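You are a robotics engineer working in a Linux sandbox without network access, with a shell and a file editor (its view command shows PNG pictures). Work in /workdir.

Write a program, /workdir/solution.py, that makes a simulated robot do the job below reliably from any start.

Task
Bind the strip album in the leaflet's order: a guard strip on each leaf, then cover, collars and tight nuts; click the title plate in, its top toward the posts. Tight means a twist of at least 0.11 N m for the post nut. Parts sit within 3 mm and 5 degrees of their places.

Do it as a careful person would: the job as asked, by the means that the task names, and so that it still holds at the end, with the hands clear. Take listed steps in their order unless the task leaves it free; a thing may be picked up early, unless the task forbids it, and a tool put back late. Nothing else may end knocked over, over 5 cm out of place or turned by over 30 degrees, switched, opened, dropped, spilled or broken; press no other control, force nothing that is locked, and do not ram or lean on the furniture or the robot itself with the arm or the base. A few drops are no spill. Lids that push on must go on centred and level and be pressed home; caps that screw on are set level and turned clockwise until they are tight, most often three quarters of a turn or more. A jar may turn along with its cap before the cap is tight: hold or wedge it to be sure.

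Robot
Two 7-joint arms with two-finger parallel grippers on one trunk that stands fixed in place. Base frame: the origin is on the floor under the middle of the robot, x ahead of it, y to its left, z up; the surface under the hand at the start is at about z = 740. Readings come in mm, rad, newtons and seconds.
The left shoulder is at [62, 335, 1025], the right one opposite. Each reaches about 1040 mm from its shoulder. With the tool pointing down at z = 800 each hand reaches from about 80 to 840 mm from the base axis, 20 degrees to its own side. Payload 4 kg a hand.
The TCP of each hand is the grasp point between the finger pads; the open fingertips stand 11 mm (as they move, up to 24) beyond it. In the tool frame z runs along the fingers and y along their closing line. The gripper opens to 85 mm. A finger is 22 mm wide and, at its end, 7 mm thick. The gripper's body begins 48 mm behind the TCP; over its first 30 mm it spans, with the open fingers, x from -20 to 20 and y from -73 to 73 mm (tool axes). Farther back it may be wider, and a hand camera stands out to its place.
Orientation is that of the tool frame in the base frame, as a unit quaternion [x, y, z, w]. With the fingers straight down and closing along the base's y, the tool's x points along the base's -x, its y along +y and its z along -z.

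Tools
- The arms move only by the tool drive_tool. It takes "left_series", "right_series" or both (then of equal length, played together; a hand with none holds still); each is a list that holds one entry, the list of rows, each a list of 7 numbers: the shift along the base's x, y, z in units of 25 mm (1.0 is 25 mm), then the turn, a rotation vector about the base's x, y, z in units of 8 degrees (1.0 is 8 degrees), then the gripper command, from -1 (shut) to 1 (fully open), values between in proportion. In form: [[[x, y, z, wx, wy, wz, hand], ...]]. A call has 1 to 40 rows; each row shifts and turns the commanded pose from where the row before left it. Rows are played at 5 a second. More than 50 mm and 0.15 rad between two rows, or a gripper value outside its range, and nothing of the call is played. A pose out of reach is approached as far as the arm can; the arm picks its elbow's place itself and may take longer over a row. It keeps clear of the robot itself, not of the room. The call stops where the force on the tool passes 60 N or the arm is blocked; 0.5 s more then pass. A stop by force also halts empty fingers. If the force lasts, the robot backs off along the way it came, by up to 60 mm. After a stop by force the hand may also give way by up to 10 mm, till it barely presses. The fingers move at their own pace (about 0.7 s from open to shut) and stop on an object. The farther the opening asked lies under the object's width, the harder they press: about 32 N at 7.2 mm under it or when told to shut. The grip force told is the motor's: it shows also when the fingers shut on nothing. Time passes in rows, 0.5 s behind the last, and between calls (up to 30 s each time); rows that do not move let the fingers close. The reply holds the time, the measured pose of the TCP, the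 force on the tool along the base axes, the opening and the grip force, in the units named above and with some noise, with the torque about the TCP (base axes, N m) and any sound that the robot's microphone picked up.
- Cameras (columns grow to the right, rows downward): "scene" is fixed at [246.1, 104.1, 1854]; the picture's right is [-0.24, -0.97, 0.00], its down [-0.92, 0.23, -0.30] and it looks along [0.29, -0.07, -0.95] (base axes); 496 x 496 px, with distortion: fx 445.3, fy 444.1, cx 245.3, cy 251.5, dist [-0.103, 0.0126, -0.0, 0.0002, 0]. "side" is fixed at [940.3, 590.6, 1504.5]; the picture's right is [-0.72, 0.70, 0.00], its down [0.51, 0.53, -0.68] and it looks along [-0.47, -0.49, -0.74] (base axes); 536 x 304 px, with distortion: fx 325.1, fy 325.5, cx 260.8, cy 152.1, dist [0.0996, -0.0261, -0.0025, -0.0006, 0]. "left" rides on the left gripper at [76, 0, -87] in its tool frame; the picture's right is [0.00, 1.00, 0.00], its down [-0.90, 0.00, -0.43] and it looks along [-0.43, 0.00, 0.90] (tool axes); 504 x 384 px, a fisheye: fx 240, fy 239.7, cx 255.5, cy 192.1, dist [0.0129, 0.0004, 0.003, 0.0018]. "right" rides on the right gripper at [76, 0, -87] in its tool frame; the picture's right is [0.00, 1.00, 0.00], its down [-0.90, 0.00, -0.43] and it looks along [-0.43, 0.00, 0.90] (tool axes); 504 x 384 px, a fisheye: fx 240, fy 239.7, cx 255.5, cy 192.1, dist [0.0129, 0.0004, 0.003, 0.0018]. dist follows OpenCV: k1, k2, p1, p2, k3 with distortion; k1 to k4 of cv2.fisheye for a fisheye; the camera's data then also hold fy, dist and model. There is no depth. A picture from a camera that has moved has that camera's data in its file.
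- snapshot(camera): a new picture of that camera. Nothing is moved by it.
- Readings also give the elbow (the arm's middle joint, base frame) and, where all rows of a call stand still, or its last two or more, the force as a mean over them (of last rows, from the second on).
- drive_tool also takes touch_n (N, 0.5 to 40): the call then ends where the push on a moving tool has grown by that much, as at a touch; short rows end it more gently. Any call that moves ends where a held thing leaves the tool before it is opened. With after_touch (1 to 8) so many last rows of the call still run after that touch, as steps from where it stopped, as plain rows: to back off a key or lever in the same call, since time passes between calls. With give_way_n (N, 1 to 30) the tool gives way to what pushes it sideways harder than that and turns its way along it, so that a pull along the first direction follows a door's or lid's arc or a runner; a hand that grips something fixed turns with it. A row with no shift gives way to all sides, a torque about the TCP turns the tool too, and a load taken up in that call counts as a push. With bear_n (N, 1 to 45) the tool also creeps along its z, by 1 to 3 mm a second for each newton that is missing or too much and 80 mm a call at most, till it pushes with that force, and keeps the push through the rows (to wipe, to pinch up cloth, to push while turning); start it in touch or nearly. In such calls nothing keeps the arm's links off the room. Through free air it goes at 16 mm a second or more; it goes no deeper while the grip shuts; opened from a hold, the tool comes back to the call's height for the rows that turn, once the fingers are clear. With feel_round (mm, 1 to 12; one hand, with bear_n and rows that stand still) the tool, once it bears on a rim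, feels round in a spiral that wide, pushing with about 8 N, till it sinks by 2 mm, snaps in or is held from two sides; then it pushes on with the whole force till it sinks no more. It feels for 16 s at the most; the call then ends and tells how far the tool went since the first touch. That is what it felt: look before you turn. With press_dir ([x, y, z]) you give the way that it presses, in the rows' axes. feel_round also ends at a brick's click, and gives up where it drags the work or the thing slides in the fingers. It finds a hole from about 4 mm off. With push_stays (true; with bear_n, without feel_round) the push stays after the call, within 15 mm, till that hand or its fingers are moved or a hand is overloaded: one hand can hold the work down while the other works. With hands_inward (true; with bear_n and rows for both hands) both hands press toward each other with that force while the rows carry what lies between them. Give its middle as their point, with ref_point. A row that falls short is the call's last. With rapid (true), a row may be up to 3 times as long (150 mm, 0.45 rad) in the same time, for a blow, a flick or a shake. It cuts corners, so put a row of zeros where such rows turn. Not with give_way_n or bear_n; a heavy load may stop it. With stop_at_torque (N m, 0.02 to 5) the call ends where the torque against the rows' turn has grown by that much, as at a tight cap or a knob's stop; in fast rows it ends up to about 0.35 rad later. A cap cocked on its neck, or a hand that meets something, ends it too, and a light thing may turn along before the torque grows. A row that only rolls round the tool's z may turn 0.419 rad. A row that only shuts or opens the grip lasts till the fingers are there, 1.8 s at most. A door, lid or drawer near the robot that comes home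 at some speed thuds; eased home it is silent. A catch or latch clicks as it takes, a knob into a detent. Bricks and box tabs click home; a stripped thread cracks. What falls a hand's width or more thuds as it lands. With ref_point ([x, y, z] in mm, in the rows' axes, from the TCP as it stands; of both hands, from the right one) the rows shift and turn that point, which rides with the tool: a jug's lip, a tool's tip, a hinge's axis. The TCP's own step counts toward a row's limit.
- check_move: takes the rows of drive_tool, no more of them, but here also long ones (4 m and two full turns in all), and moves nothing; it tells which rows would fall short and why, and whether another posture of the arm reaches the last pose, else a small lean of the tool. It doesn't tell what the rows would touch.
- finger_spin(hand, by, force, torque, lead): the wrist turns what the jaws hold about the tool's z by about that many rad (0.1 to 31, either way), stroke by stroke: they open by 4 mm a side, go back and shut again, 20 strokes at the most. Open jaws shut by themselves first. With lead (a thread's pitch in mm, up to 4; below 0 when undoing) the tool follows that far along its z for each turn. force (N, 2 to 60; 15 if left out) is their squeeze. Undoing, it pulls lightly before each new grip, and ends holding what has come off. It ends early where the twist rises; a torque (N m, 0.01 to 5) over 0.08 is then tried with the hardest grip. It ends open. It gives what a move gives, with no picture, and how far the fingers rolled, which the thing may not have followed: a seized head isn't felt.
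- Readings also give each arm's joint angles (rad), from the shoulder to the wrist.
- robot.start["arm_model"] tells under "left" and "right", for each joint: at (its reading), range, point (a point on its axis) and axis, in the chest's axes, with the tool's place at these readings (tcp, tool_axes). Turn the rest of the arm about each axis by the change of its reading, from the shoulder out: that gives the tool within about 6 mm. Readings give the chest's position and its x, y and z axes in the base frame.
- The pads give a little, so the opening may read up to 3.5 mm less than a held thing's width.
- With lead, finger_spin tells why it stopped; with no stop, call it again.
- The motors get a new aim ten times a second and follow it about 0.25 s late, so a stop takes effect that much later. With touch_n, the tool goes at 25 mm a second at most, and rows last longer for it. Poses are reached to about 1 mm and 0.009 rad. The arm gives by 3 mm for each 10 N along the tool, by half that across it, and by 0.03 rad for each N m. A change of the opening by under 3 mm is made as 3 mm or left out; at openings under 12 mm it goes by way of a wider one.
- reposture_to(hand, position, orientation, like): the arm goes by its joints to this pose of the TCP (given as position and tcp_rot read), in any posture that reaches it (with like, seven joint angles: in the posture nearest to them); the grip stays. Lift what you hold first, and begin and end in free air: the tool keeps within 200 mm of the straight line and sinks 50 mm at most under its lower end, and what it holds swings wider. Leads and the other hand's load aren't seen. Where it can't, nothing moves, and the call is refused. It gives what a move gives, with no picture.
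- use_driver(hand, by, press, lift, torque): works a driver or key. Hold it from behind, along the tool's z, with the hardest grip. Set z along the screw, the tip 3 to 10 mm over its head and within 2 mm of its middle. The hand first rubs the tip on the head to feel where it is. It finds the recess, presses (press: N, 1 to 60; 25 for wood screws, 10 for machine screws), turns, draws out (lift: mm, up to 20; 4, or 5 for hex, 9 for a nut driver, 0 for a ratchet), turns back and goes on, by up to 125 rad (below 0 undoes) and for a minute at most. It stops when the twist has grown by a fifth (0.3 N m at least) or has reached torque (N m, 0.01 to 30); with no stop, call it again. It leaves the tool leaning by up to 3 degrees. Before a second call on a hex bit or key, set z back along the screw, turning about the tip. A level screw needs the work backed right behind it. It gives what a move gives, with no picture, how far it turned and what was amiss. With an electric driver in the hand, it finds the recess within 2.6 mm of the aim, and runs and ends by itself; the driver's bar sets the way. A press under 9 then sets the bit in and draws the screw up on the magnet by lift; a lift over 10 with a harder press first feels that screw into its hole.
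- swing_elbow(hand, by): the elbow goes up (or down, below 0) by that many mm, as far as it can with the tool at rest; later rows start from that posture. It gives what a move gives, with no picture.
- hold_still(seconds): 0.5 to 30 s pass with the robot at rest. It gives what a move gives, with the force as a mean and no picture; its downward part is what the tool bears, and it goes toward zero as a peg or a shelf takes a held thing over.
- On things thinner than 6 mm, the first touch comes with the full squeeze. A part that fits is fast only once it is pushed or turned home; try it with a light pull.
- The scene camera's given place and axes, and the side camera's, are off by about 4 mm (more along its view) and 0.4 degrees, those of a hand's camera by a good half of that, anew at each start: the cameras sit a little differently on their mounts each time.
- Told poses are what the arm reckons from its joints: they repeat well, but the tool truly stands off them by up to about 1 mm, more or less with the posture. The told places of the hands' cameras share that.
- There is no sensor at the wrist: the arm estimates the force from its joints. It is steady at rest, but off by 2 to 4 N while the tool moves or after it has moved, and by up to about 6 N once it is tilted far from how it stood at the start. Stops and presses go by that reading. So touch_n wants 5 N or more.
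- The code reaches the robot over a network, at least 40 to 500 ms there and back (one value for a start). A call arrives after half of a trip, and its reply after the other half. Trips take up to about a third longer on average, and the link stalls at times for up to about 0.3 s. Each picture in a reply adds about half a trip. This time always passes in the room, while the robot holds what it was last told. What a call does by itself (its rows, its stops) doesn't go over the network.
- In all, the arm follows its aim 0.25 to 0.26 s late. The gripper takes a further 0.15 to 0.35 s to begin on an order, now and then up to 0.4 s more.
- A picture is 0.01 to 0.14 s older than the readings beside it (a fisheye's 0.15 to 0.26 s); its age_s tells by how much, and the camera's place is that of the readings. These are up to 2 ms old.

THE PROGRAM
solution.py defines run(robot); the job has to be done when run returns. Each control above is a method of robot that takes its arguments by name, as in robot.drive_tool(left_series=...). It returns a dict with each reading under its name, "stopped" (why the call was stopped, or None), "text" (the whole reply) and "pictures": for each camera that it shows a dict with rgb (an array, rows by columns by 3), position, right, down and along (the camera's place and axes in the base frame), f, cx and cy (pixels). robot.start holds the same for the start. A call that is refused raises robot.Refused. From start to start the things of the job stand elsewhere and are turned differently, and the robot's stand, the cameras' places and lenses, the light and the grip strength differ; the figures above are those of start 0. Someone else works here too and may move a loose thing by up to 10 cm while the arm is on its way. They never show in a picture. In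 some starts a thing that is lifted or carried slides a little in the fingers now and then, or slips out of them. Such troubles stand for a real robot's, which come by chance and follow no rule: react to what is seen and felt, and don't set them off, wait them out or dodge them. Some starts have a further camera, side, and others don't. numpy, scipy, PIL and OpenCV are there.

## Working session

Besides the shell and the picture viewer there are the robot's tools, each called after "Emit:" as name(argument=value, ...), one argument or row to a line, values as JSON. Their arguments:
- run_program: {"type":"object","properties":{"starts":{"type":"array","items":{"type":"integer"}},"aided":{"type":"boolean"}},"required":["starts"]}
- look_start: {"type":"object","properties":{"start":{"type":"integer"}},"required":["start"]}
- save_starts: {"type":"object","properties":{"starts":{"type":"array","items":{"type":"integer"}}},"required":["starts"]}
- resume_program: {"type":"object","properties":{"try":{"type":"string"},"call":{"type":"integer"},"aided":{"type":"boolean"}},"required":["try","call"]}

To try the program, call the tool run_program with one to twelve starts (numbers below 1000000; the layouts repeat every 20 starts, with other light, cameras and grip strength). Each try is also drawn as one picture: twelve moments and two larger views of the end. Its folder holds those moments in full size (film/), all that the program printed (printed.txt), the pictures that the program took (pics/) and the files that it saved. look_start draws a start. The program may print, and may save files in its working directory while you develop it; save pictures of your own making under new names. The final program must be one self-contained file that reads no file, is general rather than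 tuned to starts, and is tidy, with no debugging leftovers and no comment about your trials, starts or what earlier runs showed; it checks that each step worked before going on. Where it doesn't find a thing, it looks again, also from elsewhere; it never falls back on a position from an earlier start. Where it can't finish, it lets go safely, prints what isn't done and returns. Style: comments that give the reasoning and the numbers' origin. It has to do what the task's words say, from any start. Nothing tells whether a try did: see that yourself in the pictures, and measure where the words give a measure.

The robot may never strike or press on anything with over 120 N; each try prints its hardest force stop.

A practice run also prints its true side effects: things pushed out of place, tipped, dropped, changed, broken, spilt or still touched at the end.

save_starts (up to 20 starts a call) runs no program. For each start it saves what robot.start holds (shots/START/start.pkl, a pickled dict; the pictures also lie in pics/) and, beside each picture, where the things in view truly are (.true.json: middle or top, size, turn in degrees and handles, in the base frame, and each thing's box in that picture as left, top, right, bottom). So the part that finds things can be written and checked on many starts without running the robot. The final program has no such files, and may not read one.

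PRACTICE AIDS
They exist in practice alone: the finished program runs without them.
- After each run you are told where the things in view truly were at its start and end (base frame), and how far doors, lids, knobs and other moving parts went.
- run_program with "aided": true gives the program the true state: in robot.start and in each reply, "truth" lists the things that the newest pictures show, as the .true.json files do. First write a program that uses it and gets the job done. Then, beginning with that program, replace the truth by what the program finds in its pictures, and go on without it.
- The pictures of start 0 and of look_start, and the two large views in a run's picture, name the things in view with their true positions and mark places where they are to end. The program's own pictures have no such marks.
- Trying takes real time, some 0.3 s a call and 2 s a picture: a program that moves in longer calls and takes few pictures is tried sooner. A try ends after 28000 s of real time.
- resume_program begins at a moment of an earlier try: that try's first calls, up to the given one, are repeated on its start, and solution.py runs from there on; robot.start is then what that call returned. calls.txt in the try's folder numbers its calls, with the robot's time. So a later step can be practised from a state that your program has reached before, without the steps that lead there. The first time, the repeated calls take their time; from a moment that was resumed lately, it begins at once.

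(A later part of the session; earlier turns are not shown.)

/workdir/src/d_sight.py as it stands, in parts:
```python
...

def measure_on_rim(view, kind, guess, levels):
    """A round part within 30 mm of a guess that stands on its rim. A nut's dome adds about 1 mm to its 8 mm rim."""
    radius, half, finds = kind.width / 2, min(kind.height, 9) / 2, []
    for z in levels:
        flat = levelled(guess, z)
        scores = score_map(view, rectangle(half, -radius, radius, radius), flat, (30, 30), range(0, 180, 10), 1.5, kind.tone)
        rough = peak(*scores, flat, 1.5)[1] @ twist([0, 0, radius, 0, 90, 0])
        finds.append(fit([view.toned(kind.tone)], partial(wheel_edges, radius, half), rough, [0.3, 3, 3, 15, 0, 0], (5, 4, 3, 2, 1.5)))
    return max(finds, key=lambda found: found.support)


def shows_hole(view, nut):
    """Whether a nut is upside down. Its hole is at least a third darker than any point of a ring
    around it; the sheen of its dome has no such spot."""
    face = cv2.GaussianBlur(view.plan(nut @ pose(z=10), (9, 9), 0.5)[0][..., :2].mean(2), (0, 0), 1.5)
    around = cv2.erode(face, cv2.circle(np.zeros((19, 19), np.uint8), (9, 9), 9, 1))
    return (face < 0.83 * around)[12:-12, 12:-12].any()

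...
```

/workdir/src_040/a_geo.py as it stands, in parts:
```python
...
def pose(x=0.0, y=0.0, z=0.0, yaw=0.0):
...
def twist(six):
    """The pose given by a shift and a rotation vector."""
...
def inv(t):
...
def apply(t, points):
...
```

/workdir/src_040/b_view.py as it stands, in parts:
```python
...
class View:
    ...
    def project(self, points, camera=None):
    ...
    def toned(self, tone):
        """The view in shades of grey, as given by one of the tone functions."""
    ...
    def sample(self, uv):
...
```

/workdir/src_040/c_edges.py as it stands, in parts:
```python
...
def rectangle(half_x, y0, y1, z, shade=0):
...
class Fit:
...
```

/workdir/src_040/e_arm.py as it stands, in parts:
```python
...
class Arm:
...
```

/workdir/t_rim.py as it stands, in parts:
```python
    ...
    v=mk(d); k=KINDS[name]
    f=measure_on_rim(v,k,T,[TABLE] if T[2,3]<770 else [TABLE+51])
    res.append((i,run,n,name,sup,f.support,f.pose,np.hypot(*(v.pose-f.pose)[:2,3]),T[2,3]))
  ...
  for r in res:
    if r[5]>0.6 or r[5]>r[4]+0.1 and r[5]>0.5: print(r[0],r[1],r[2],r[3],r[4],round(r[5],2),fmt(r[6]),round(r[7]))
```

View /workdir/v/a.png

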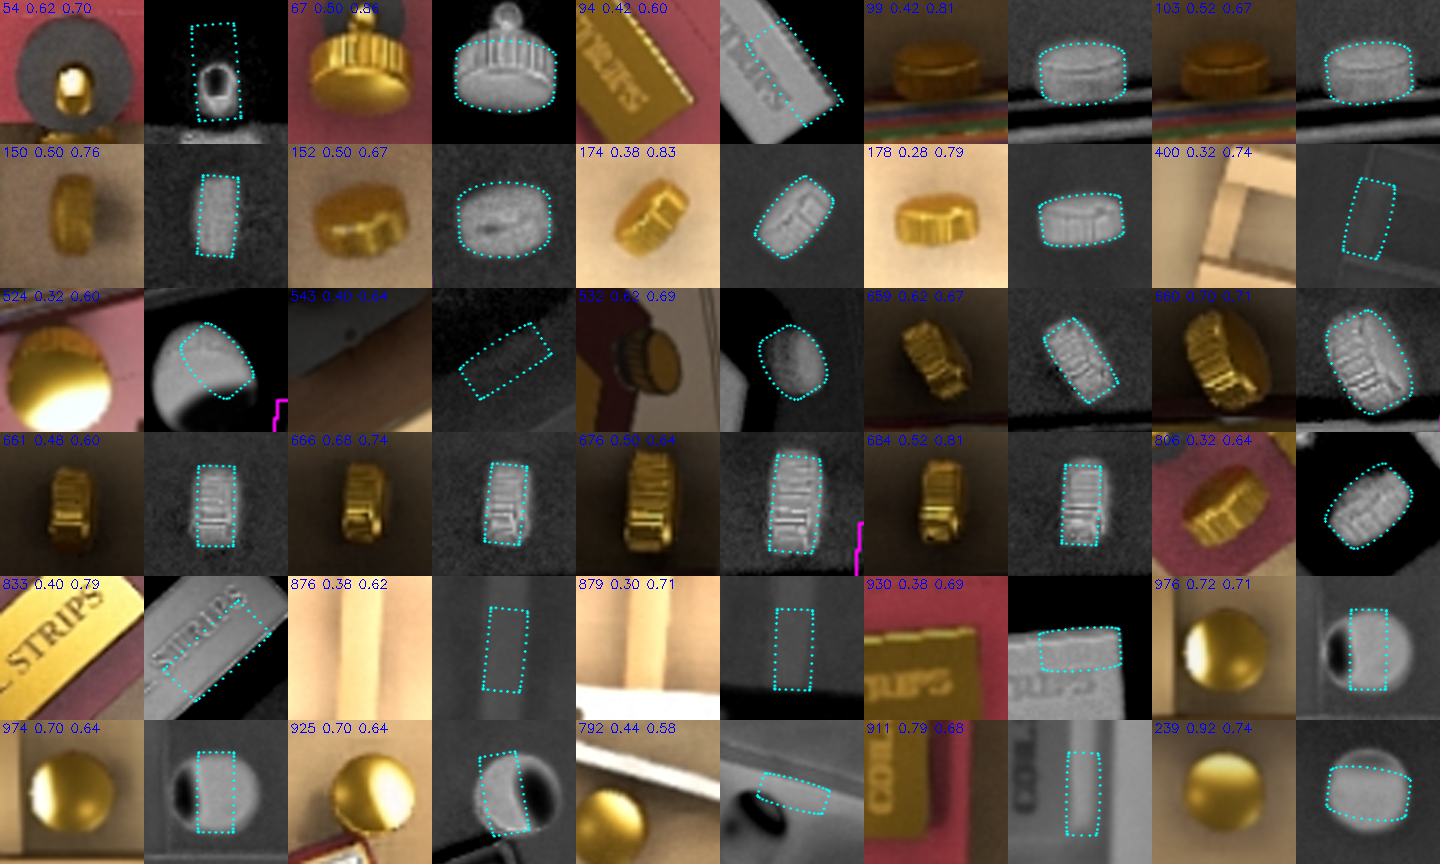

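```bash
cd /workdir && cat > e_tmp.py <<'E'
from ed import *
s=open('src/d_sight.py').read()
a=s.index('def measure_on_rim'); b=s.index('def shows_hole')
s=s[:a]+'''def measure_on_rim(view, kind, guess, levels):
    """A round part within 30 mm of a guess that stands on its rim. Edges alone would also fit a rail or the
    glare on a part that lies flat, so the support is the share of the outline with the part's tone only inside."""
    radius, half, finds = kind.width / 2, min(kind.height, 10) / 2, []
    model, shaded = partial(wheel_edges, radius, half), view.toned(kind.tone)
    for flat in (levelled(guess, z) for z in levels):
        scores = score_map(view, rectangle(half, -radius, radius, radius), flat, (30, 30), range(0, 180, 10), 1.5, kind.tone)
        rough = peak(*scores, flat, 1.5)[1] @ twist([0, 0, radius, 0, 90, 0])
        wheel = fit([shaded], model, rough, [0.3, 3, 3, 15, 0, 0], (5, 4, 3, 3)).pose
        edges = model(apply(inv(wheel), view.pose[:3, 3]))
        inner, outer = (shaded.sample(view.project(apply(wheel, edges[:, POINT] + step * edges[:, OUT]))) for step in (-2, 2.5))
        finds.append(Fit(wheel, np.mean(inner > outer + 35), len(edges)))
    return max(finds, key=lambda found: found.support)


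'''+s[b:]
open('src/d_sight.py','w').write(s)
E
python e_tmp.py; sed -i 's/if r\[5\]>0.6 or r\[5\]>r\[4\]+0.1 and r\[5\]>0.5: print(r\[0\],r\[1\],r\[2\],r\[3\],r\[4\],round(r\[5\],2),fmt(r\[6\]),round(r\[7\]))/if r[5]>0.7: print(r[0],r[1][9:],r[3][0],r[4],round(r[5],2),np.round(r[6][:3,3]).astype(int),round(yaw_of(r[6]))%180,end=" | ")/; s/\[TABLE\] if T\[2,3\]<770 else \[TABLE+51\]/[TABLE,TABLE+51]/' t_rim.py; python t_rim.py
```

```text
3 66 c 0.98 0.95 [ 586 -261  749] 12 | 4 66 n 0.82 1.0 [404 123 750] 163 | 5 66 n 0.95 1.0 [407 122 750] 124 | 6 66 n 0.92 0.98 [546  92 750] 173 | 7 66 n 0.88 0.9 [554  91 750] 43 | 8 66 n 0.88 0.86 [556  53 751] 166 | 10 66 n 1.0 0.79 [486  -5 750] 144 | 12 66 n 0.88 1.0 [476 -23 750] 4 | 13 66 n 0.85 0.98 [477 -22 750] 5 | 14 66 n 0.22 0.98 [457  97 750] 162 | 15 66 n 0.78 1.0 [458  99 750] 167 | 16 66 n 0.95 0.95 [459  98 750] 15 | 17 66 n 0.98 0.95 [562  82 751] 8 | 18 66 n 0.92 0.95 [560  82 750] 43 | 19 66 n 0.9 0.93 [567  68 751] 17 | 20 66 n 0.75 0.76 [547  75 801] 105 | 21 67 c 1.0 0.79 [397  24 749] 160 | 22 67 c 0.98 0.92 [400  22 749] 164 | 24 67 c 0.9 0.71 [569  82 749] 83 | 25 67 c 0.98 0.89 [569  77 749] 167 | 26 67 c 0.92 0.74 [414 -15 749] 93 | 27 67 c 0.92 0.89 [414 -14 749] 16 | 28 67 n 0.85 0.93 [319 -39 750] 158 | 29 67 n 0.82 0.76 [319 -35 751] 120 | 31 67 n 0.88 1.0 [405 -47 750] 169 | 32 67 n 0.9 0.81 [405 -45 751] 126 | 33 67 n 0.95 0.82 [413 -41 750] 164 | 34 67 n 0.88 0.93 [416 -41 751] 136 | 35 67 n 0.98 0.95 [557   9 750] 170 | 36 67 n 0.95 1.0 [562  10 750] 21 | 37 67 n 0.95 1.0 [559   8 750] 173 | 38 67 n 0.95 0.95 [564   9 750] 61 | 39 71 c 1.0 0.79 [615  75 749] 80 | 40 71 c 0.96 0.95 [616  79 749] 154 | 41 71 c 0.94 0.82 [537  91 749] 116 | 42 71 c 1.0 1.0 [539  89 749] 160 | 43 71 n 0.9 0.93 [537  23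 750] 6 | 44 71 n 0.92 0.95 [540  22 750] 23 | 46 71 n 0.85 0.95 [538  24 750] 11 | 47 71 n 0.9 0.83 [538  20 750] 56 | 48 71 n 0.4 0.81 [412  41 801] 93 | 49 71 n 0.8 0.95 [460  39 750] 15 | 51 71 n 1.0 0.9 [ 701 -228  750] 13 | 52 71 n 0.95 0.74 [ 705 -233  750] 107 | 53 71 n 0.92 0.79 [337 -28 751] 50 | 54 71 n 0.62 0.83 [337 -27 750] 128 | 56 71 n 0.92 0.93 [333 -25 751] 43 | 57 72 c 1.0 0.82 [468  62 749] 101 | 58 72 c 1.0 1.0 [469  60 749] 121 | 61 72 c 0.92 0.82 [564 -30 749] 64 | 62 72 c 0.92 0.97 [565 -29 749] 25 | 63 72 n 0.85 0.98 [514   7 750] 155 | 64 72 n 0.88 0.78 [516   3 750] 62 | 65 72 n 1.0 1.0 [647  34 801] 174 | 66 72 n 0.92 0.81 [660   7 802] 16 | 67 72 n 0.5 0.95 [664  41 801] 11 | 68 72 n 0.82 1.0 [553  59 750] 163 | 70 72 n 0.78 0.9 [674  45 802] 105 | 71 72 n 0.75 0.76 [674  45 802] 103 | 72 72 n 0.25 0.79 [673  46 802] 115 | 74 73 c 0.88 0.74 [ 429 -294  749] 76 | 75 73 c 0.96 0.71 [ 432 -292  749] 91 | 77 73 c 0.94 0.79 [410  -1 749] 89 | 78 73 c 0.92 0.82 [434  -2 749] 170 | 81 73 c 0.88 0.78 [ 498 -139  800] 0 | 82 73 c 0.98 0.82 [490  -5 749] 83 | 83 73 c 0.98 0.76 [492  -3 749] 128 | 84 73 c 0.77 0.89 [561  61 749] 7 | 85 73 c 0.9 0.84 [562  55 749] 6 | 86 73 n 0.78 0.95 [445  85 750] 146 | 89 73 n 0.88 0.81 [580  60 801] 99 | 90 73 n 0.9 0.76 [569  85 801] 40 | 91 73 n 0.82 0.79 [579  59 801] 102 | 92 73 n 0.88 0.9 [498  43 750] 130 | 93 73 n 0.88 0.71 [501  44 750] 66 | 95 73 n 0.85 0.83 [521  28 751] 139 | 96 73 n 0.9 0.79 [522  26 750] 112 | 98 73 n 0.15 0.71 [604  91 802] 107 | 99 73 n 0.42 1.0 [555   8 750] 3 | 101 73 n 0.82 0.95 [603  91 802] 156 | 102 73 n 0.42 0.95 [602  92 802] 124 | 103 73 n 0.52 0.98 [555   8 750] 0 | 104 73 n 0.54 0.93 [600  92 802] 168 | 105 74 c 1.0 0.87 [402  40 749] 94 | 114 74 c 1.0 0.84 [411  82 749] 155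 | 115 74 c 0.96 0.89 [415  81 749] 91 | 116 74 c 1.0 0.82 [ 603 -266  749] 161 | 117 74 c 0.96 0.92 [ 606 -267  749] 6 | 118 74 n 0.85 0.98 [303  22 750] 172 | 119 74 n 0.95 0.9 [304  19 750] 69 | 120 74 n 0.2 0.76 [510  12 802] 99 | 121 74 n 0.85 0.9 [370  11 750] 1 | 122 74 n 0.98 0.88 [370   8 750] 64 | 123 74 n 0.85 1.0 [482  -1 801] 171 | 124 74 n 0.88 1.0 [482  -3 801] 61 | 125 74 n 0.88 1.0 [566 118 750] 9 | 126 74 n 0.95 0.9 [567 115 750] 64 | 127 74 n 0.9 1.0 [574  41 801] 173 | 128 74 n 0.95 0.81 [552  32 801] 22 | 129 74 n 0.9 0.98 [574  42 801] 6 | 130 74 n 0.88 0.8 [573  46 801] 149 | 131 76 c 1.0 0.76 [ 421 -161  749] 85 | 132 76 c 0.98 0.84 [ 423 -162  749] 95 | 134 76 c 0.9 0.71 [ 496 -141  749] 141 | 135 76 c 0.92 0.74 [ 498 -139  749] 142 | 138 76 n 0.85 1.0 [491 -48 750] 160 | 139 76 n 0.95 0.82 [492 -44 750] 117 | 140 76 n 0.88 0.95 [ 558 -116  801] 152 | 141 76 n 0.85 0.93 [ 559 -115  801] 146 | 142 76 n 0.98 1.0 [ 560 -118  801] 166 | 143 76 n 0.95 0.81 [569 -88 802] 172 | 144 76 n 0.95 0.98 [738 229 750] 151 | 145 76 n 1.0 1.0 [742 226 750] 128 | 147 76 n 0.8 0.9 [ 586 -123  802] 149 | 148 76 n 0.5 1.0 [638 103 750] 178 | 149 76 n 0.65 0.9 [ 586 -123  802] 153 | 150 76 n 0.5 1.0 [637 103 750] 177 | 151 76 n 0.57 1.0 [638 103 750] 176 | 152 76 n 0.5 1.0 [637 103 750] 1 | 153 76 n 1.0 0.9 [ 585 -124  802] 19 | 154 76 n 0.75 0.86 [ 584 -124  802] 13 | 155 77 c 1.0 0.87 [456 -73 749] 76 | 156 77 c 0.21 0.72 [456 -39 749] 89 | 157 77 c 0.92 0.79 [453 -17 749] 99 | 158 77 c 0.96 0.79 [456 -20 749] 134 | 159 77 c 0.92 0.79 [ 690 -312  749] 42 | 160 77 c 0.98 0.76 [ 692 -312  749] 58 | 161 77 n 0.9 0.9 [407 -12 750] 150 | 162 77 n 0.95 0.88 [411 -10 750] 23 | 163 77 n 0.9 0.76 [ 562 -123  751] 81 | 164 77 n 1.0 0.81 [589 -88 802] 170 | 165 77 n 1.0 0.93 [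 579 -116  801] 148 | 166 77 n 0.9 0.79 [588 -88 802] 173 | 167 77 n 0.88 0.93 [485 -85 750] 149 | 168 77 n 0.98 0.79 [487 -82 750] 107 | 169 77 n 0.82 0.88 [689 -50 750] 126 | 170 77 n 0.85 0.88 [693 -54 751] 124 | 172 77 n 0.9 0.86 [640 -42 750] 131 | 173 77 n 0.75 1.0 [643 -43 751] 33 | 174 77 n 0.38 1.0 [481 -42 750] 35 | 175 77 n 0.38 1.0 [481 -42 750] 36 | 177 77 n 0.95 0.95 [ 605 -123  802] 152 | 178 77 n 0.28 1.0 [482 -42 750] 36 | 179 77 n 0.32 1.0 [481 -42 750] 36 | 180 77 n 0.88 0.71 [ 605 -127  802] 50 | 181 77 n 0.28 0.76 [ 607 -126  802] 78 | 182 78 c 0.96 0.82 [298  32 749] 111 | 183 78 c 0.98 0.97 [300  30 749] 115 | 184 78 c 0.21 0.84 [420  19 749] 162 | 185 78 c 0.94 0.84 [ 405 -119  749] 90 | 189 78 n 0.95 0.93 [755 173 751] 171 | 190 78 n 0.92 0.85 [758 176 750] 152 | 191 78 n 0.2 1.0 [545 102 751] 32 | 192 78 n 1.0 0.81 [546 100 751] 88 | 193 78 n 0.82 0.9 [544 102 751] 39 | 194 78 n 0.28 0.76 [539  92 751] 95 | 195 78 n 1.0 0.86 [541  86 750] 146 | 197 78 n 0.88 1.0 [542 177 750] 156 | 198 78 n 0.92 0.88 [542 175 750] 17 | 199 78 n 0.88 0.98 [579 -61 750] 167 | 200 78 n 0.92 0.76 [580 -59 751] 124 | 201 78 n 0.35 0.86 [367 -98 750] 65 | 203 78 n 1.0 0.71 [ 365 -100  750] 175 | 207 78 n 0.82 0.95 [ 460 -146  750] 158 | 208 78 n 0.85 0.98 [ 463 -146  750] 2 | 211 200 c 0.98 0.74 [ 682 -131  749] 106 | 212 200 c 0.98 0.82 [ 685 -136  749] 75 | 213 200 n 0.92 0.95 [668 248 750] 158 | 214 200 n 0.88 0.93 [671 246 750] 117 | 215 200 n 0.78 0.95 [464 -84 751] 151 | 216 200 n 0.9 0.83 [468 -85 751] 134 | 217 201 c 0.92 0.74 [355 280 749] 47 | 218 201 c 0.96 0.89 [356 277 749] 102 | 219 201 c 1.0 0.79 [638 -25 749] 11 | 220 201 c 0.94 0.79 [643 -25 749] 107 | 221 201 n 0.8 0.88 [380 -31 751] 145 | 222 201 n 0.9 0.76 [380 -27 750] 116 | 223 201 n 0.88 0.9 [670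 196 751] 155 | 224 201 n 0.88 0.9 [672 197 750] 44 | 225 202 c 0.94 0.84 [448 284 749] 159 | 226 202 c 1.0 0.95 [450 284 749] 167 | 229 202 n 0.82 1.0 [425  23 750] 163 | 230 202 n 0.85 0.85 [425  21 750] 43 | 231 202 n 0.95 0.95 [605 246 750] 152 | 232 202 n 1.0 0.85 [608 243 750] 77 | 235 203 c 0.96 0.71 [ 263 -298  749] 102 | 236 203 c 0.96 0.92 [ 267 -300  749] 79 | 237 203 c 0.98 0.82 [ 300 -279  749] 19 | 238 203 c 0.94 0.95 [ 303 -278  749] 12 | 239 203 n 0.92 0.98 [408   4 750] 168 | 240 203 n 0.88 0.9 [412   1 750] 120 | 241 203 n 0.92 0.88 [376 -42 750] 153 | 242 203 n 0.85 0.76 [376 -40 751] 139 | 243 204 c 1.0 0.82 [374  49 749] 103 | 244 204 c 1.0 0.92 [375  47 749] 131 | 245 204 c 0.96 0.79 [623  35 749] 134 | 246 204 c 0.98 0.82 [626  30 749] 85 | 247 204 n 0.88 1.0 [434  86 750] 157 | 248 204 n 0.98 0.83 [434  84 750] 40 | 249 204 n 0.92 0.86 [615 -56 750] 151 | 250 204 n 0.88 0.79 [615 -54 751] 130 | 255 205 n 0.92 0.98 [ 382 -286  750] 160 | 256 205 n 0.95 0.83 [ 384 -285  750] 125 | 257 205 n 0.95 1.0 [547 143 750] 172 | 258 205 n 0.95 0.93 [551 144 750] 41 | 261 206 c 0.94 0.79 [ 584 -262  749] 18 | 262 206 c 0.92 0.92 [ 586 -261  749] 10 | 263 206 n 0.9 1.0 [403 124 750] 161 | 264 206 n 0.9 0.95 [407 124 750] 29 | 265 206 n 0.9 1.0 [455  39 750] 154 | 266 206 n 0.9 0.9 [459  39 750] 28 | 267 207 c 0.94 0.74 [397  24 749] 39 | 268 207 c 1.0 0.79 [376  47 749] 34 | 269 207 c 1.0 0.92 [353  73 749] 95 | 270 207 c 0.96 0.97 [352  74 749] 154 | 271 207 c 0.98 0.79 [567  78 749] 155 | 273 207 n 0.85 0.9 [319 -37 751] 134 | 274 207 n 0.92 0.86 [321 -37 751] 115 | 275 207 n 0.9 1.0 [558   9 750] 155 | 276 207 n 0.82 0.81 [561   6 750] 96 | 277 208 c 1.0 0.79 [415   1 749] 68 | 278 208 c 0.96 1.0 [416   2 749] 116 | 279 208 c 0.98 0.82 [582 101 749] 111 | 280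 208 c 0.88 1.0 [582  98 749] 100 | 281 208 n 1.0 0.86 [675 -99 751] 132 | 283 208 n 0.88 0.95 [746 346 750] 151 | 284 208 n 1.0 1.0 [749 343 750] 127 | 285 209 c 1.0 0.82 [325 154 749] 127 | 286 209 c 1.0 0.92 [327 152 749] 156 | 287 209 c 1.0 0.79 [358  37 749] 66 | 288 209 c 0.88 0.95 [357  33 749] 111 | 289 209 n 0.9 1.0 [349 103 750] 177 | 290 209 n 0.9 0.88 [350 100 750] 67 | 291 209 n 0.88 1.0 [565  88 750] 3 | 292 209 n 0.92 0.83 [565  86 750] 53 | 293 210 c 0.94 0.84 [308 -12 749] 87 | 294 210 c 0.96 0.71 [309  -9 749] 156 | 295 210 c 0.88 0.79 [ 265 -172  749] 93 | 296 210 c 0.96 0.82 [ 267 -172  749] 94 | 297 210 n 0.92 0.79 [558  53 750] 61 | 299 210 n 0.88 0.79 [582 350 751] 101 | 300 210 n 0.92 0.93 [582 355 751] 134 | 301 211 c 0.96 0.82 [548  84 800] 89 | 302 211 c 0.98 0.92 [539  89 749] 166 | 303 211 c 0.92 0.82 [615  81 749] 141 | 304 211 c 0.98 0.95 [617  79 749] 154 | 305 211 n 0.9 1.0 [536  23 750] 177 | 306 211 n 0.9 0.8 [538  20 750] 60 | 307 211 n 0.95 1.0 [ 699 -228  750] 170 | 308 211 n 0.85 0.95 [ 702 -228  750] 148 | 310 211 n 0.3 0.83 [ 340 -107  751] 170 | 313 211 n 0.77 0.76 [ 349 -132  802] 30 | 314 211 n 0.8 0.93 [ 349 -132  802] 127 | 315 211 n 0.75 0.9 [ 347 -131  802] 164 | 316 211 n 0.7 0.93 [ 348 -131  802] 146 | 317 211 n 0.7 0.88 [ 348 -131  802] 164 | 318 211 n 0.75 0.93 [ 347 -132  802] 147 | 322 211 n 0.4 0.81 [ 340 -106  751] 171 | 323 211 n 0.77 0.79 [ 349 -132  802] 26 | 324 211 n 0.8 0.98 [ 348 -132  802] 133 | 325 211 n 0.8 0.95 [ 347 -131  802] 161 | 326 211 n 0.72 0.93 [ 348 -132  802] 147 | 327 211 n 0.78 0.9 [ 349 -132  801] 25 | 328 211 n 0.75 0.93 [ 348 -131  802] 145 | 329 211 n 0.38 0.81 [320 -96 801] 173 | 330 211 n 0.42 0.86 [320 -99 801] 174 | 331 211 n 0.9 0.88 [ 348 -131  802] 156 | 332 211 n 0.78 0.88 [ 347 -131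  802] 132 | 333 211 n 0.9 0.88 [ 347 -131  802] 150 | 334 211 n 0.78 0.88 [ 348 -131  802] 134 | 335 211 n 0.8 0.83 [ 348 -131  802] 155 | 336 211 n 0.8 0.93 [ 348 -131  802] 138 | 337 211 n 0.78 0.9 [ 347 -131  802] 161 | 338 211 n 0.72 0.93 [ 348 -131  802] 144 | 339 211 n 0.8 0.93 [ 347 -131  802] 159 | 340 211 n 0.78 0.93 [ 348 -131  802] 142 | 341 211 n 0.78 0.93 [ 347 -131  802] 157 | 342 211 n 0.72 0.9 [ 348 -132  802] 136 | 343 211 n 0.88 0.79 [336 -60 802] 174 | 344 211 n 0.78 0.79 [334 -59 802] 176 | 345 211 n 0.88 0.9 [360 -32 802] 151 | 346 211 n 0.85 0.79 [335 -59 802] 174 | 347 211 n 0.9 0.9 [360 -32 802] 151 | 348 211 n 0.78 0.81 [335 -59 802] 177 | 349 211 n 0.82 0.92 [ 347 -131  802] 160 | 350 211 n 0.85 0.95 [ 348 -132  802] 121 | 351 211 n 0.82 0.9 [ 348 -132  802] 156 | 352 211 n 0.78 0.88 [ 347 -131  802] 143 | 353 211 n 0.82 0.86 [ 348 -131  802] 159 | 354 211 n 0.8 0.9 [ 347 -131  802] 141 | 359 211 n 0.63 0.95 [ 346 -132  802] 3 | 360 211 n 0.78 0.83 [ 349 -132  802] 122 | 361 211 n 0.78 0.88 [ 347 -132  802] 167 | 362 211 n 0.68 0.95 [ 348 -131  802] 149 | 363 211 n 0.88 0.88 [ 348 -132  802] 170 | 364 211 n 0.72 0.95 [ 347 -132  802] 149 | 369 211 n 0.7 0.9 [ 346 -132  802] 6 | 370 211 n 0.75 0.86 [ 350 -132  802] 117 | 371 211 n 0.82 0.88 [ 348 -131  802] 162 | 372 211 n 0.75 0.93 [ 347 -131  802] 147 | 373 211 n 0.72 0.9 [ 347 -131  802] 164 | 374 211 n 0.75 0.95 [ 347 -131  802] 149 | 375 211 n 0.3 0.79 [319 -96 802] 4 | 376 211 n 0.5 0.88 [341 -96 751] 176 | 377 211 n 0.88 0.86 [ 347 -131  802] 158 | 378 211 n 0.82 0.9 [ 347 -131  802] 132 | 379 211 n 0.88 0.9 [ 348 -131  802] 157 | 380 211 n 0.75 0.9 [ 348 -131  802] 131 | 381 211 n 0.72 0.86 [ 348 -131  802] 157 | 382 211 n 0.78 0.93 [ 348 -131  802] 145 | 383 211 n 0.8 0.93 [ 347 -131  802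] 158 | 384 211 n 0.75 0.93 [ 347 -131  802] 143 | 386 211 n 0.88 0.79 [ 415 -208  801] 175 | 387 211 n 0.35 0.88 [ 381 -234  801] 150 | 388 211 n 0.38 0.86 [ 382 -238  801] 146 | 390 211 n 0.42 0.9 [ 480 -247  802] 153 | 391 211 n 0.32 0.79 [ 480 -245  802] 146 | 393 211 n 0.15 0.79 [ 379 -235  802] 60 | 394 211 n 0.35 0.88 [ 382 -235  802] 155 | 395 211 n 0.42 0.9 [ 481 -247  802] 158 | 398 211 n 0.32 0.83 [ 480 -245  802] 147 | 399 211 n 0.38 0.88 [ 381 -234  802] 156 | 401 211 n 0.38 0.83 [ 459 -213  802] 174 | 402 211 n 0.38 0.85 [ 482 -247  802] 165 | 403 211 n 0.35 0.83 [ 478 -248  802] 150 | 404 211 n 0.28 0.9 [ 481 -244  801] 154 | 405 211 n 0.1 0.81 [ 380 -235  802] 49 | 406 212 c 0.98 0.76 [466  57 749] 61 | 407 212 c 1.0 1.0 [470  60 749] 166 | 410 212 c 0.9 0.82 [559 -38 749] 74 | 411 212 c 0.98 0.92 [561 -34 749] 83 | 412 212 n 0.9 0.95 [554  60 750] 132 | 413 212 n 0.95 0.74 [557  61 750] 74 | 414 212 n 0.85 0.86 [515  11 750] 128 | 415 212 n 0.92 0.78 [515  12 751] 120 | 416 213 c 1.0 0.84 [ 428 -293  749] 177 | 417 213 c 0.92 1.0 [ 430 -293  749] 172 | 418 213 c 0.92 0.84 [408  -4 749] 50 | 419 213 c 0.98 1.0 [411  -2 749] 48 | 420 213 n 0.85 1.0 [444  84 750] 173 | 421 213 n 0.95 0.76 [445  81 750] 64 | 422 213 n 0.9 1.0 [497  42 750] 170 | 423 213 n 0.95 0.81 [502  44 750] 37 | 424 214 c 0.94 0.82 [401  43 749] 102 | 425 214 c 0.92 0.92 [402  41 749] 128 | 427 214 c 0.95 0.76 [ 588 -252  749] 110 | 431 214 n 0.92 0.98 [302  21 750] 155 | 432 214 n 0.95 0.81 [301  19 751] 23 | 433 214 n 0.95 0.95 [565 120 750] 134 | 434 214 n 0.95 0.9 [567 116 750] 75 | 435 215 c 0.9 0.87 [ 464 -250  800] 79 | 436 215 c 1.0 1.0 [ 453 -253  749] 9 | 437 215 c 0.94 0.71 [732  -6 749] 8 | 438 215 c 0.9 0.76 [730  -5 749] 76 | 439 215 c 0.96 0.79 [514   0 749] 130 | 440 215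 c 0.92 0.95 [517  -3 749] 155 | 441 215 n 0.88 0.86 [ 766 -241  750] 39 | 442 215 n 0.92 0.83 [ 771 -241  750] 125 | 443 215 n 0.95 0.93 [725 -48 750] 136 | 444 215 n 0.92 0.83 [728 -50 750] 102 | 445 215 n 0.9 0.9 [726 -50 750] 140 | 446 215 n 0.9 0.83 [728 -51 750] 91 | 447 215 n 0.95 0.88 [733  60 751] 124 | 449 216 c 0.98 0.79 [ 421 -166  749] 94 | 450 216 c 1.0 1.0 [ 422 -162  749] 11 | 451 216 c 0.94 1.0 [ 518 -109  800] 131 | 452 216 c 0.94 1.0 [ 535 -110  800] 123 | 453 216 n 0.85 0.86 [738 227 750] 49 | 454 216 n 0.9 0.86 [742 230 750] 51 | 455 216 n 1.0 0.83 [490 -47 750] 144 | 456 216 n 0.95 0.81 [491 -47 750] 155 | 457 217 c 0.94 0.79 [456 -73 749] 80 | 458 217 c 0.96 0.95 [457 -73 749] 9 | 459 217 c 0.92 0.74 [ 690 -316  749] 93 | 460 217 c 0.94 0.89 [ 691 -314  749] 131 | 461 217 n 0.8 0.88 [407 -11 750] 150 | 462 217 n 0.85 0.82 [408  -9 751] 136 | 463 217 n 0.92 0.93 [690 -52 750] 154 | 464 217 n 0.9 0.81 [693 -54 750] 128 | 465 218 c 0.94 0.87 [298  32 749] 99 | 467 218 c 0.94 0.74 [ 403 -122  74< truncated 958 characters > 495 221 n 0.88 0.93 [380 -30 750] 155 | 496 221 n 0.88 0.9 [385 -30 751] 165 | 497 221 n 0.95 1.0 [669 198 750] 169 | 498 221 n 0.9 0.86 [673 200 750] 61 | 499 222 c 0.92 0.74 [450 280 749] 91 | 500 222 c 0.98 1.0 [450 284 749] 176 | 502 222 c 1.0 0.89 [471   4 749] 156 | 503 222 n 0.85 1.0 [425  23 750] 158 | 504 222 n 0.92 0.9 [428  23 750] 17 | 505 222 n 0.95 1.0 [604 246 750] 166 | 506 222 n 0.9 0.93 [608 246 750] 47 | 507 231 c 0.9 0.71 [540  91 749] 47 | 508 231 c 0.92 0.95 [539  90 749] 153 | 509 231 c 0.92 0.82 [616  81 749] 113 | 510 231 c 0.98 0.76 [619  80 749] 45 | 511 231 n 0.92 0.95 [538  23 750] 167 | 512 231 n 0.9 0.9 [540  23 750] 35 | 515 231 n 0.35 0.86 [390 -12 801] 75 | 516 231 n 0.78 0.81 [377  71 802] 143 | 517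 231 n 0.45 0.88 [375  70 802] 151 | 518 231 n 0.7 0.83 [376  68 802] 21 | 520 231 n 0.4 0.86 [390 -12 801] 76 | 523 231 n 0.85 0.79 [378  71 802] 148 | 524 231 n 0.32 0.81 [376  68 802] 18 | 525 231 n 0.42 0.79 [392 -12 802] 77 | 526 231 n 0.72 0.83 [377  68 802] 22 | 527 231 n 0.4 0.79 [821 106 750] 170 | 529 231 n 0.28 0.83 [376  68 802] 24 | 530 231 n 0.45 0.86 [390 -12 801] 76 | 531 231 n 0.8 0.83 [377  71 802] 154 | 533 231 n 0.72 0.81 [377  68 802] 20 | 534 231 n 0.32 0.74 [377  68 802] 27 | 535 231 n 0.38 0.71 [391 -12 801] 78 | 538 231 n 0.82 0.83 [397  67 750] 40 | 540 231 n 0.38 0.76 [372  -4 751] 76 | 541 231 n 0.75 0.83 [376  68 802] 21 | 544 231 n 0.35 0.95 [376  68 802] 33 | 545 231 n 0.85 0.79 [378  71 802] 148 | 547 231 n 0.62 0.83 [376  68 802] 23 | 549 231 n 0.92 0.83 [375  68 802] 48 | 552 231 n 0.7 0.83 [377  71 802] 154 | 554 231 n 0.38 0.86 [390 -11 801] 75 | 555 231 n 0.75 0.9 [376  68 802] 23 | 558 231 n 0.45 0.76 [391 -12 801] 77 | 559 231 n 0.72 0.81 [377  72 802] 144 | 560 231 n 0.65 0.86 [844  75 750] 176 | 561 231 n 0.85 0.83 [377  68 802] 20 | 562 231 n 0.28 0.79 [377  68 802] 21 | 563 231 n 0.38 0.79 [373  -4 751] 72 | 566 231 n 0.81 0.81 [401  65 750] 52 | 568 231 n 0.4 0.86 [391 -12 801] 77 | 569 231 n 0.68 0.86 [376  68 802] 22 | 570 231 n 0.57 0.83 [821 107 750] 170 | 571 231 n 0.32 0.76 [849  86 750] 152 | 574 223 c 1.0 0.82 [ 264 -301  749] 83 | 575 223 c 0.96 0.71 [ 267 -303  749] 96 | 576 223 c 1.0 0.82 [ 300 -278  749] 8 | 577 223 c 1.0 0.72 [ 304 -278  749] 106 | 578 223 n 0.98 1.0 [408   0 750] 161 | 579 223 n 0.9 0.93 [411  -1 750] 118 | 580 223 n 0.85 0.88 [377 -44 750] 146 | 581 223 n 0.88 0.83 [378 -42 750] 139 | 582 224 c 0.98 0.84 [372  48 749] 154 | 583 224 c 0.9 1.0 [375  46 749] 141 | 584 224 c 0.88 0.79 [622  33 749] 162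 | 585 224 c 0.92 1.0 [625  32 749] 156 | 586 224 n 0.8 1.0 [433  85 750] 1 | 587 224 n 0.88 0.86 [434  82 750] 44 | 588 224 n 0.9 0.98 [612 -57 750] 12 | 589 224 n 0.92 0.9 [615 -55 750] 159 | 592 225 c 0.96 0.82 [379  14 749] 16 | 594 225 n 0.9 0.95 [ 381 -285  750] 162 | 595 225 n 1.0 0.76 [ 383 -282  751] 109 | 596 225 n 1.0 1.0 [546 144 750] 164 | 597 225 n 0.98 0.98 [549 144 750] 126 | 598 226 c 1.0 0.76 [ 586 -263  749] 92 | 599 226 c 0.94 0.95 [ 586 -261  749] 19 | 600 226 c 0.92 0.92 [465 174 749] 176 | 602 226 n 0.92 1.0 [454  39 750] 175 | 604 226 n 0.88 0.95 [394   0 750] 17 | 605 226 n 0.95 1.0 [396   0 750] 7 | 606 226 n 0.88 0.98 [403 123 750] 174 | 607 226 n 0.92 0.83 [405 123 750] 122 | 608 227 c 0.92 0.79 [399  22 749] 83 | 609 227 c 0.94 0.89 [401  21 749] 104 | 610 227 c 0.98 0.82 [566  77 749] 164 | 611 227 c 0.92 0.92 [571  74 749] 104 | 612 227 n 0.85 0.9 [319 -38 750] 158 | 613 227 n 0.9 0.93 [322 -38 751] 107 | 614 227 n 0.95 1.0 [557   9 750] 175 | 615 227 n 0.92 0.98 [562   9 750] 26 | 616 228 c 0.94 0.84 [422  -6 800] 66 | 617 228 c 1.0 0.92 [416   3 749] 138 | 618 228 c 0.96 0.79 [581 102 749] 93 | 619 228 c 0.96 1.0 [582  99 749] 85 | 620 228 n 0.98 1.0 [744 346 750] 175 | 621 228 n 0.85 0.79 [747 348 750] 115 | 622 228 n 0.82 0.98 [ 675 -101  750] 161 | 623 228 n 0.95 0.81 [ 677 -100  751] 126 | 624 229 c 0.94 0.74 [326 152 749] 95 | 625 229 c 0.94 0.87 [328 152 749] 90 | 627 229 c 1.0 0.92 [357  33 749] 107 | 628 229 n 0.92 0.76 [350 102 751] 60 | 629 229 n 0.9 0.76 [348  99 750] 36 | 630 229 n 0.95 0.81 [566  89 750] 64 | 631 229 n 0.9 0.9 [567  85 750] 81 | 632 230 c 0.94 0.74 [307 -12 749] 131 | 633 230 c 0.98 0.97 [308 -11 749] 74 | 634 230 c 1.0 0.76 [ 294 -144  749] 10 | 635 230 c 0.98 1.0 [ 265 -174  749] 63 | 636 230 n 0.95 0.79 [559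  53 750] 54 | 637 230 n 1.0 0.83 [560  52 750] 49 | 638 230 n 0.8 0.81 [580 351 750] 60 | 639 230 n 0.92 0.86 [584 352 750] 111 | 640 232 c 0.92 0.87 [467  61 749] 110 | 641 232 c 0.96 0.76 [470  59 749] 65 | 642 232 c 1.0 0.89 [754 184 800] 89 | 643 232 c 0.92 0.87 [786 166 749] 84 | 644 232 c 0.98 0.76 [561 -46 749] 99 | 645 232 c 1.0 1.0 [562 -44 749] 46 | 646 232 n 0.95 0.93 [516   6 750] 125 | 647 232 n 0.98 0.76 [521   8 750] 43 | 648 232 n 0.98 0.79 [553  62 750] 114 | 649 232 n 0.95 0.88 [554  64 751] 103 | 651 233 c 0.9 0.92 [ 429 -293  749] 173 | 652 233 c 0.96 0.82 [409  -4 749] 90 | 653 233 c 0.98 0.74 [412  -2 749] 129 | 654 233 n 0.9 0.83 [444  83 751] 49 | 655 233 n 0.88 0.93 [448  84 750] 26 | 657 233 n 0.85 0.86 [497  40 751] 47 | 658 233 n 0.95 0.83 [502  43 750] 32 | 659 233 n 0.62 1.0 [538  76 750] 124 | 660 233 n 0.7 0.93 [538  75 751] 120 | 661 233 n 0.48 1.0 [530  73 750] 88 | 662 233 n 0.5 1.0 [532  72 750] 87 | 664 233 n 0.45 1.0 [531  72 750] 82 | 665 233 n 0.9 0.74 [579  63 801] 92 | 666 233 n 0.68 1.0 [531  72 751] 83 | 667 233 n 0.59 1.0 [531  73 751] 89 | 668 233 n 0.45 1.0 [530  72 751] 88 | 669 233 n 0.75 0.82 [577  63 801] 92 | 670 233 n 0.57 1.0 [531  73 750] 85 | 671 233 n 0.57 1.0 [531  73 751] 85 | 672 233 n 0.52 1.0 [531  72 751] 89 | 673 233 n 0.55 1.0 [531  73 751] 87 | 674 233 n 0.82 0.86 [604  93 802] 82 | 675 233 n 0.62 1.0 [531  72 750] 80 | 676 233 n 0.5 1.0 [532  73 751] 86 | 677 233 n 0.48 1.0 [532  73 750] 88 | 678 233 n 0.78 0.81 [604  88 802] 102 | 679 233 n 0.52 1.0 [531  72 750] 88 | 680 233 n 1.0 0.74 [583  63 801] 89 | 681 233 n 0.48 1.0 [530  73 750] 91 | 682 233 n 0.58 1.0 [604  91 802] 99 | 683 233 n 0.48 1.0 [531  73 751] 88 | 684 233 n 0.52 1.0 [532  72 751] 87 | 685 233 n 0.8 0.79 [605  87 802] 114 | 686 233 n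 0.5 1.0 [531  72 750] 86 | 687 233 n 0.5 1.0 [531  73 751] 89 | 689 233 n 0.32 1.0 [531  72 750] 88 | 690 233 n 0.98 0.79 [582  64 801] 89 | 691 233 n 0.42 1.0 [531  73 751] 88 | 692 233 n 0.8 0.83 [605  91 801] 162 | 693 233 n 0.5 0.76 [547  67 801] 80 | 694 233 n 0.55 1.0 [532  73 751] 87 | 695 233 n 0.85 0.79 [603  87 802] 99 | 696 233 n 0.52 1.0 [532  72 751] 87 | 697 233 n 0.5 1.0 [532  72 751] 81 | 698 233 n 0.82 0.83 [604  88 802] 95 | 699 233 n 0.52 1.0 [531  73 750] 84 | 700 233 n 0.57 1.0 [532  73 750] 86 | 701 233 n 0.48 1.0 [533  73 750] 84 | 702 233 n 1.0 0.74 [580  63 801] 92 | 703 233 n 0.61 1.0 [604  91 802] 98 | 704 233 n 0.48 1.0 [532  73 751] 88 | 705 233 n 0.48 1.0 [532  73 751] 84 | 706 233 n 0.8 0.83 [604  88 802] 111 | 707 233 n 0.6 1.0 [531  73 750] 86 | 708 233 n 0.5 1.0 [532  72 751] 86 | 709 233 n 0.52 1.0 [532  73 750] 85 | 710 233 n 0.25 1.0 [604  90 802] 95 | 711 233 n 0.74 0.81 [579  59 802] 179 | 712 233 n 0.57 1.0 [532  73 751] 86 | 713 233 n 0.45 1.0 [531  73 751] 84 | 714 233 n 0.52 1.0 [532  72 751] 87 | 715 233 n 0.8 0.74 [605  87 802] 118 | 717 233 n 0.48 1.0 [532  73 751] 87 | 718 233 n 0.8 0.9 [604  92 802] 78 | 719 233 n 0.6 1.0 [532  73 750] 87 | 720 233 n 0.45 1.0 [532  72 751] 83 | 721 233 n 0.62 1.0 [532  73 751] 82 | 722 233 n 0.55 0.98 [531  72 750] 84 | 723 233 n 0.8 0.83 [603  88 802] 95 | 724 233 n 0.52 1.0 [531  73 751] 86 | 726 233 n 0.71 0.86 [579  60 801] 2 | 727 233 n 0.42 1.0 [532  73 751] 87 | 728 233 n 0.48 1.0 [531  73 750] 87 | 729 233 n 0.82 0.76 [605  87 802] 120 | 730 233 n 0.55 1.0 [532  73 750] 88 | 731 233 n 0.3 1.0 [603  90 802] 105 | 732 233 n 0.38 1.0 [532  73 750] 92 | 733 233 n 0.88 0.71 [579  64 801] 94 | 734 233 n 0.45 1.0 [532  73 750] 90 | 735 233 n 0.75 0.88 [602  93 801] 133 | 736 233 n 0.48 0.9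 [530  72 750] 80 | 737 233 n 0.55 1.0 [532  72 751] 81 | 738 233 n 0.82 0.76 [601  92 802] 124 | 739 233 n 0.5 1.0 [531  73 751] 84 | 740 233 n 0.45 1.0 [530  73 750] 90 | 741 233 n 0.85 0.86 [602  92 802] 112 | 742 233 n 0.52 1.0 [532  73 751] 87 | 743 233 n 0.98 0.76 [583  64 801] 88 | 744 233 n 0.7 0.86 [606  93 802] 27 | 745 234 c 0.94 0.82 [401  41 749] 90 | 746 234 c 1.0 0.82 [403  41 749] 54 | 747 234 c 0.88 0.71 [ 606 -261  749] 80 | 748 234 c 0.96 0.92 [ 605 -266  749] 10 | 749 234 n 0.88 0.9 [302  21 750] 171 | 750 234 n 0.9 0.88 [300  19 750] 20 | 751 234 n 0.82 1.0 [565 119 750] 160 | 752 234 n 0.88 0.9 [566 115 750] 71 | 753 251 c 0.9 0.82 [537  92 749] 113 | 754 251 c 0.96 0.92 [538  90 749] 160 | 755 251 c 0.98 0.79 [613  81 749] 160 | 756 251 c 1.0 0.89 [618  77 749] 96 | 757 251 n 0.9 0.98 [ 700 -230  750] 157 | 758 251 n 1.0 0.83 [ 701 -228  750] 112 | 759 251 n 0.88 1.0 [537  23 750] 167 | 760 251 n 0.95 0.86 [538  20 750] 57 | 761 42 c 0.9 0.79 [468   6 749] 164 | 762 42 c 0.96 0.84 [473   2 749] 108 | 763 42 c 0.85 0.84 [468  10 749] 168 | 764 42 c 0.98 0.89 [470   9 749] 164 | 765 42 c 1.0 0.79 [460 284 800] 100 | 766 42 c 1.0 0.72 [452 283 749] 91 | 769 42 n 0.9 0.98 [425  23 750] 155 | 771 42 n 0.92 0.88 [385  82 750] 19 | 772 42 n 0.9 0.83 [384  82 750] 14 | 773 42 n 0.92 0.98 [384  85 750] 158 | 774 42 n 0.9 0.88 [387  82 750] 107 | 776 42 n 0.95 0.83 [359  56 750] 179 | 777 42 n 0.98 0.9 [363  55 751] 4 | 778 42 n 0.92 0.76 [509 -44 801] 124 | 779 42 n 0.95 0.71 [507 -45 801] 68 | 780 42 n 0.42 0.93 [513 -61 750] 84 | 782 42 n 0.35 0.79 [558  -9 802] 86 | 783 42 n 0.5 1.0 [514 -61 750] 87 | 785 42 n 0.98 0.93 [604 247 750] 132 | 786 42 n 0.92 0.9 [608 243 751] 111 | 787 42 n 0.7 0.76 [523 -40 802] 146 | 788 42 n 0.65 0.86 [523 -38 802] 112 | 792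 43 c 0.44 0.79 [391 -54 749] 2 | 794 43 c 0.94 0.79 [ 329 -111  800] 173 | 795 43 c 0.96 0.84 [ 262 -303  749] 10 | 796 43 c 0.98 1.0 [ 266 -302  749] 11 | 797 43 c 0.23 0.71 [ 266 -304  749] 95 | 798 43 c 1.0 0.74 [ 263 -299  749] 104 | 799 43 c 0.94 0.82 [ 267 -300  749] 97 | 800 43 c 1.0 0.79 [ 307 -305  749] 97 | 801 43 c 1.0 0.95 [ 308 -302  749] 11 | 802 43 n 0.9 0.9 [406   2 750] 18 | 803 43 n 0.78 0.81 [412   0 750] 113 | 805 43 n 0.75 0.79 [464  12 801] 92 | 806 43 n 0.32 0.95 [467  42 801] 8 | 807 43 n 0.8 0.98 [376 -43 750] 157 | 808 43 n 0.72 0.79 [378 -41 751] 119 | 809 43 n 0.92 0.95 [377 -44 750] 159 | 810 43 n 0.78 0.76 [378 -42 751] 124 | 811 43 n 0.48 1.0 [467  42 801] 5 | 813 43 n 0.48 1.0 [467  42 802] 3 | 815 48 c 0.94 0.82 [415   4 749] 110 | 816 48 c 1.0 0.95 [416   2 749] 137 | 817 48 c 0.94 0.71 [527  80 749] 154 | 818 48 c 0.62 0.79 [525  80 749] 60 | 819 48 c 0.9 0.79 [581 100 749] 110 | 820 48 c 0.94 0.89 [582  97 749] 101 | 821 48 c 1.0 0.71 [517  51 800] 170 | 825 48 n 0.88 0.93 [ 675 -101  750] 152 | 826 48 n 0.82 0.86 [ 677 -101  751] 124 | 827 48 n 0.92 1.0 [513  18 801] 2 | 828 48 n 0.92 0.95 [516  19 801] 41 | 829 48 n 0.82 0.9 [513  17 801] 10 | 830 48 n 0.8 0.93 [512  15 801] 43 | 831 48 n 0.88 0.95 [513  20 801] 13 | 832 48 n 0.92 0.79 [543  13 801] 166 | 838 48 n 1.0 1.0 [745 345 750] 172 | 839 48 n 0.9 0.81 [747 347 750] 121 | 840 48 n 0.78 0.86 [525  45 802] 16 | 842 48 n 0.78 0.88 [521  47 802] 172 | 843 49 c 1.0 0.82 [327 150 749] 101 | 844 49 c 1.0 0.89 [329 150 749] 102 | 847 49 c 0.96 0.82 [315 -31 749] 85 | 848 49 c 0.94 0.76 [318 -30 749] 125 | 849 49 c 0.33 0.87 [352  -8 749] 126 | 850 49 c 0.96 0.82 [347  -8 749] 20 | 851 49 c 0.94 0.82 [352  -6 749] 151 | 853 49 c 0.94 0.82 [366 -11 749] 96 | 854 49 c 0.98 0.89 [366 -10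 749] 40 | 855 49 n 0.85 1.0 [329  99 750] 156 | 856 49 n 0.95 0.83 [331 100 750] 73 | 858 49 n 0.9 0.81 [460  83 802] 177 | 859 49 n 0.88 0.76 [567  90 751] 50 | 860 49 n 0.95 0.83 [569  90 750] 43 | 862 49 n 1.0 0.88 [529  62 751] 50 | 863 49 n 1.0 0.86 [529  62 750] 114 | 864 51 c 0.98 0.82 [535  91 749] 154 | 865 51 c 1.0 0.87 [537  89 749] 121 | 866 51 c 0.92 0.82 [613  81 749] 163 | 867 51 c 0.94 1.0 [617  79 749] 157 | 870 51 n 0.95 0.98 [536  23 750] 146 | 871 51 n 1.0 0.79 [536  20 750] 27 | 877 51 n 0.85 0.95 [ 700 -228  750] 153 | 878 51 n 0.88 0.86 [ 703 -225  750] 84 | 880 51 n 0.7 0.86 [381 -37 802] 154 | 883 51 n 0.75 0.88 [380 -37 802] 153 | 884 51 n 0.68 0.88 [381 -37 802] 156 | 886 52 c 1.0 0.84 [466  62 749] 140 | 887 52 c 0.96 1.0 [468  60 749] 154 | 892 52 c 0.96 0.82 [551 -35 749] 3 | 893 52 c 0.98 0.84 [555 -34 749] 94 | 894 52 n 1.0 1.0 [515   6 750] 154 | 895 52 n 0.3 0.76 [477  24 750] 40 | 896 52 n 0.78 1.0 [443  31 750] 149 | 897 52 n 0.9 0.9 [447  30 750] 29 | 898 52 n 0.95 1.0 [644  19 801] 156 | 899 52 n 0.92 0.79 [657 -14 802] 17 | 900 52 n 0.98 1.0 [551  59 750] 157 | 901 52 n 0.92 0.88 [556  60 750] 43 | 902 52 n 0.9 0.93 [583  42 750] 156 | 903 52 n 0.9 0.9 [586  39 750] 111 | 904 53 c 0.94 0.82 [409  -4 749] 84 | 905 53 c 0.98 0.76 [411  -3 749] 121 | 908 53 c 1.0 0.87 [510   2 749] 9 | 909 53 c 0.96 0.92 [ 437 -294  800] 124 | 910 53 c 0.96 0.72 [ 430 -294  749] 89 | 911 53 c 0.79 0.82 [559  47 749] 3 | 913 53 n 0.68 0.81 [450  81 750] 46 | 914 53 n 0.68 0.95 [450  84 750] 163 | 915 53 n 0.8 0.93 [496  42 750] 161 | 916 53 n 0.82 0.76 [502  43 750] 46 | 920 53 n 0.88 0.95 [568  80 801] 113 | 921 53 n 0.9 1.0 [569  77 801] 99 | 922 53 n 0.38 0.93 [611 111 750] 160 | 923 53 n 0.72 0.93 [611 113 750] 156 | 924 53 n 0.78 0.74 [608 114 751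] 125 | 925 53 n 0.7 0.83 [610 113 750] 175 | 926 53 n 0.72 0.9 [612 113 750] 164 | 927 53 n 0.32 0.98 [595 -71 750] 82 | 928 53 n 0.7 0.88 [592 -70 750] 154 | 931 53 n 0.6 0.81 [450  82 750] 46 | 932 53 n 0.57 0.88 [592 -70 750] 153 | 933 53 n 0.6 0.93 [449  85 750] 157 | 934 53 n 0.62 0.9 [593 -59 801] 177 | 937 53 n 0.7 0.86 [451  82 750] 47 | 938 53 n 0.88 0.83 [453  81 750] 74 | 939 55 c 0.94 0.74 [ 452 -252  749] 104 | 940 55 c 0.98 0.79 [ 455 -256  749] 87 | 941 55 c 0.98 0.79 [726  -6 749] 152 | 942 55 c 0.94 0.87 [729  -8 749] 174 | 943 55 c 1.0 0.82 [517 -50 749] 6 | 944 55 c 0.98 0.89 [520 -51 749] 171 | 945 55 n 0.9 1.0 [733  58 750] 171 | 946 55 n 0.9 0.83 [735  56 750] 54 | 947 55 n 0.82 0.83 [606  96 801] 80 | 948 55 n 0.92 0.86 [606  99 801] 56 | 949 55 n 0.95 0.95 [ 764 -240  750] 169 | 951 55 n 0.9 0.95 [ 730 -314  750] 165 | 952 55 n 0.78 0.93 [ 735 -317  750] 121 | 954 55 n 0.98 0.9 [ 730 -314  751] 152 | 955 55 n 0.85 1.0 [ 733 -315  751] 149 | 956 56 c 0.94 0.79 [ 421 -162  749] 85 | 957 56 c 1.0 0.97 [ 422 -162  749] 15 | 959 56 c 0.98 0.79 [ 487 -147  749] 81 | 960 56 c 1.0 1.0 [ 489 -143  749] 63 | 962 56 c 0.98 0.79 [ 536 -109  800] 69 | 965 56 n 0.95 0.9 [489 -46 750] 148 | 966 56 n 0.98 0.9 [493 -47 750] 156 | 967 56 n 0.92 0.71 [ 555 -120  751] 82 | 968 56 n 0.95 0.79 [569 -89 802] 176 | 969 56 n 0.68 0.86 [737 226 751] 50 | 970 56 n 0.75 0.76 [738 227 751] 60 | 971 56 n 0.9 0.83 [739 226 750] 50 | 973 56 n 0.92 0.83 [ 587 -123  802] 149 | 974 56 n 0.7 0.88 [648 108 750] 16 | 975 56 n 0.75 0.98 [648 106 751] 25 | 976 56 n 0.72 0.9 [648 106 750] 21 | 977 56 n 0.88 0.98 [648 104 751] 27 | 
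```

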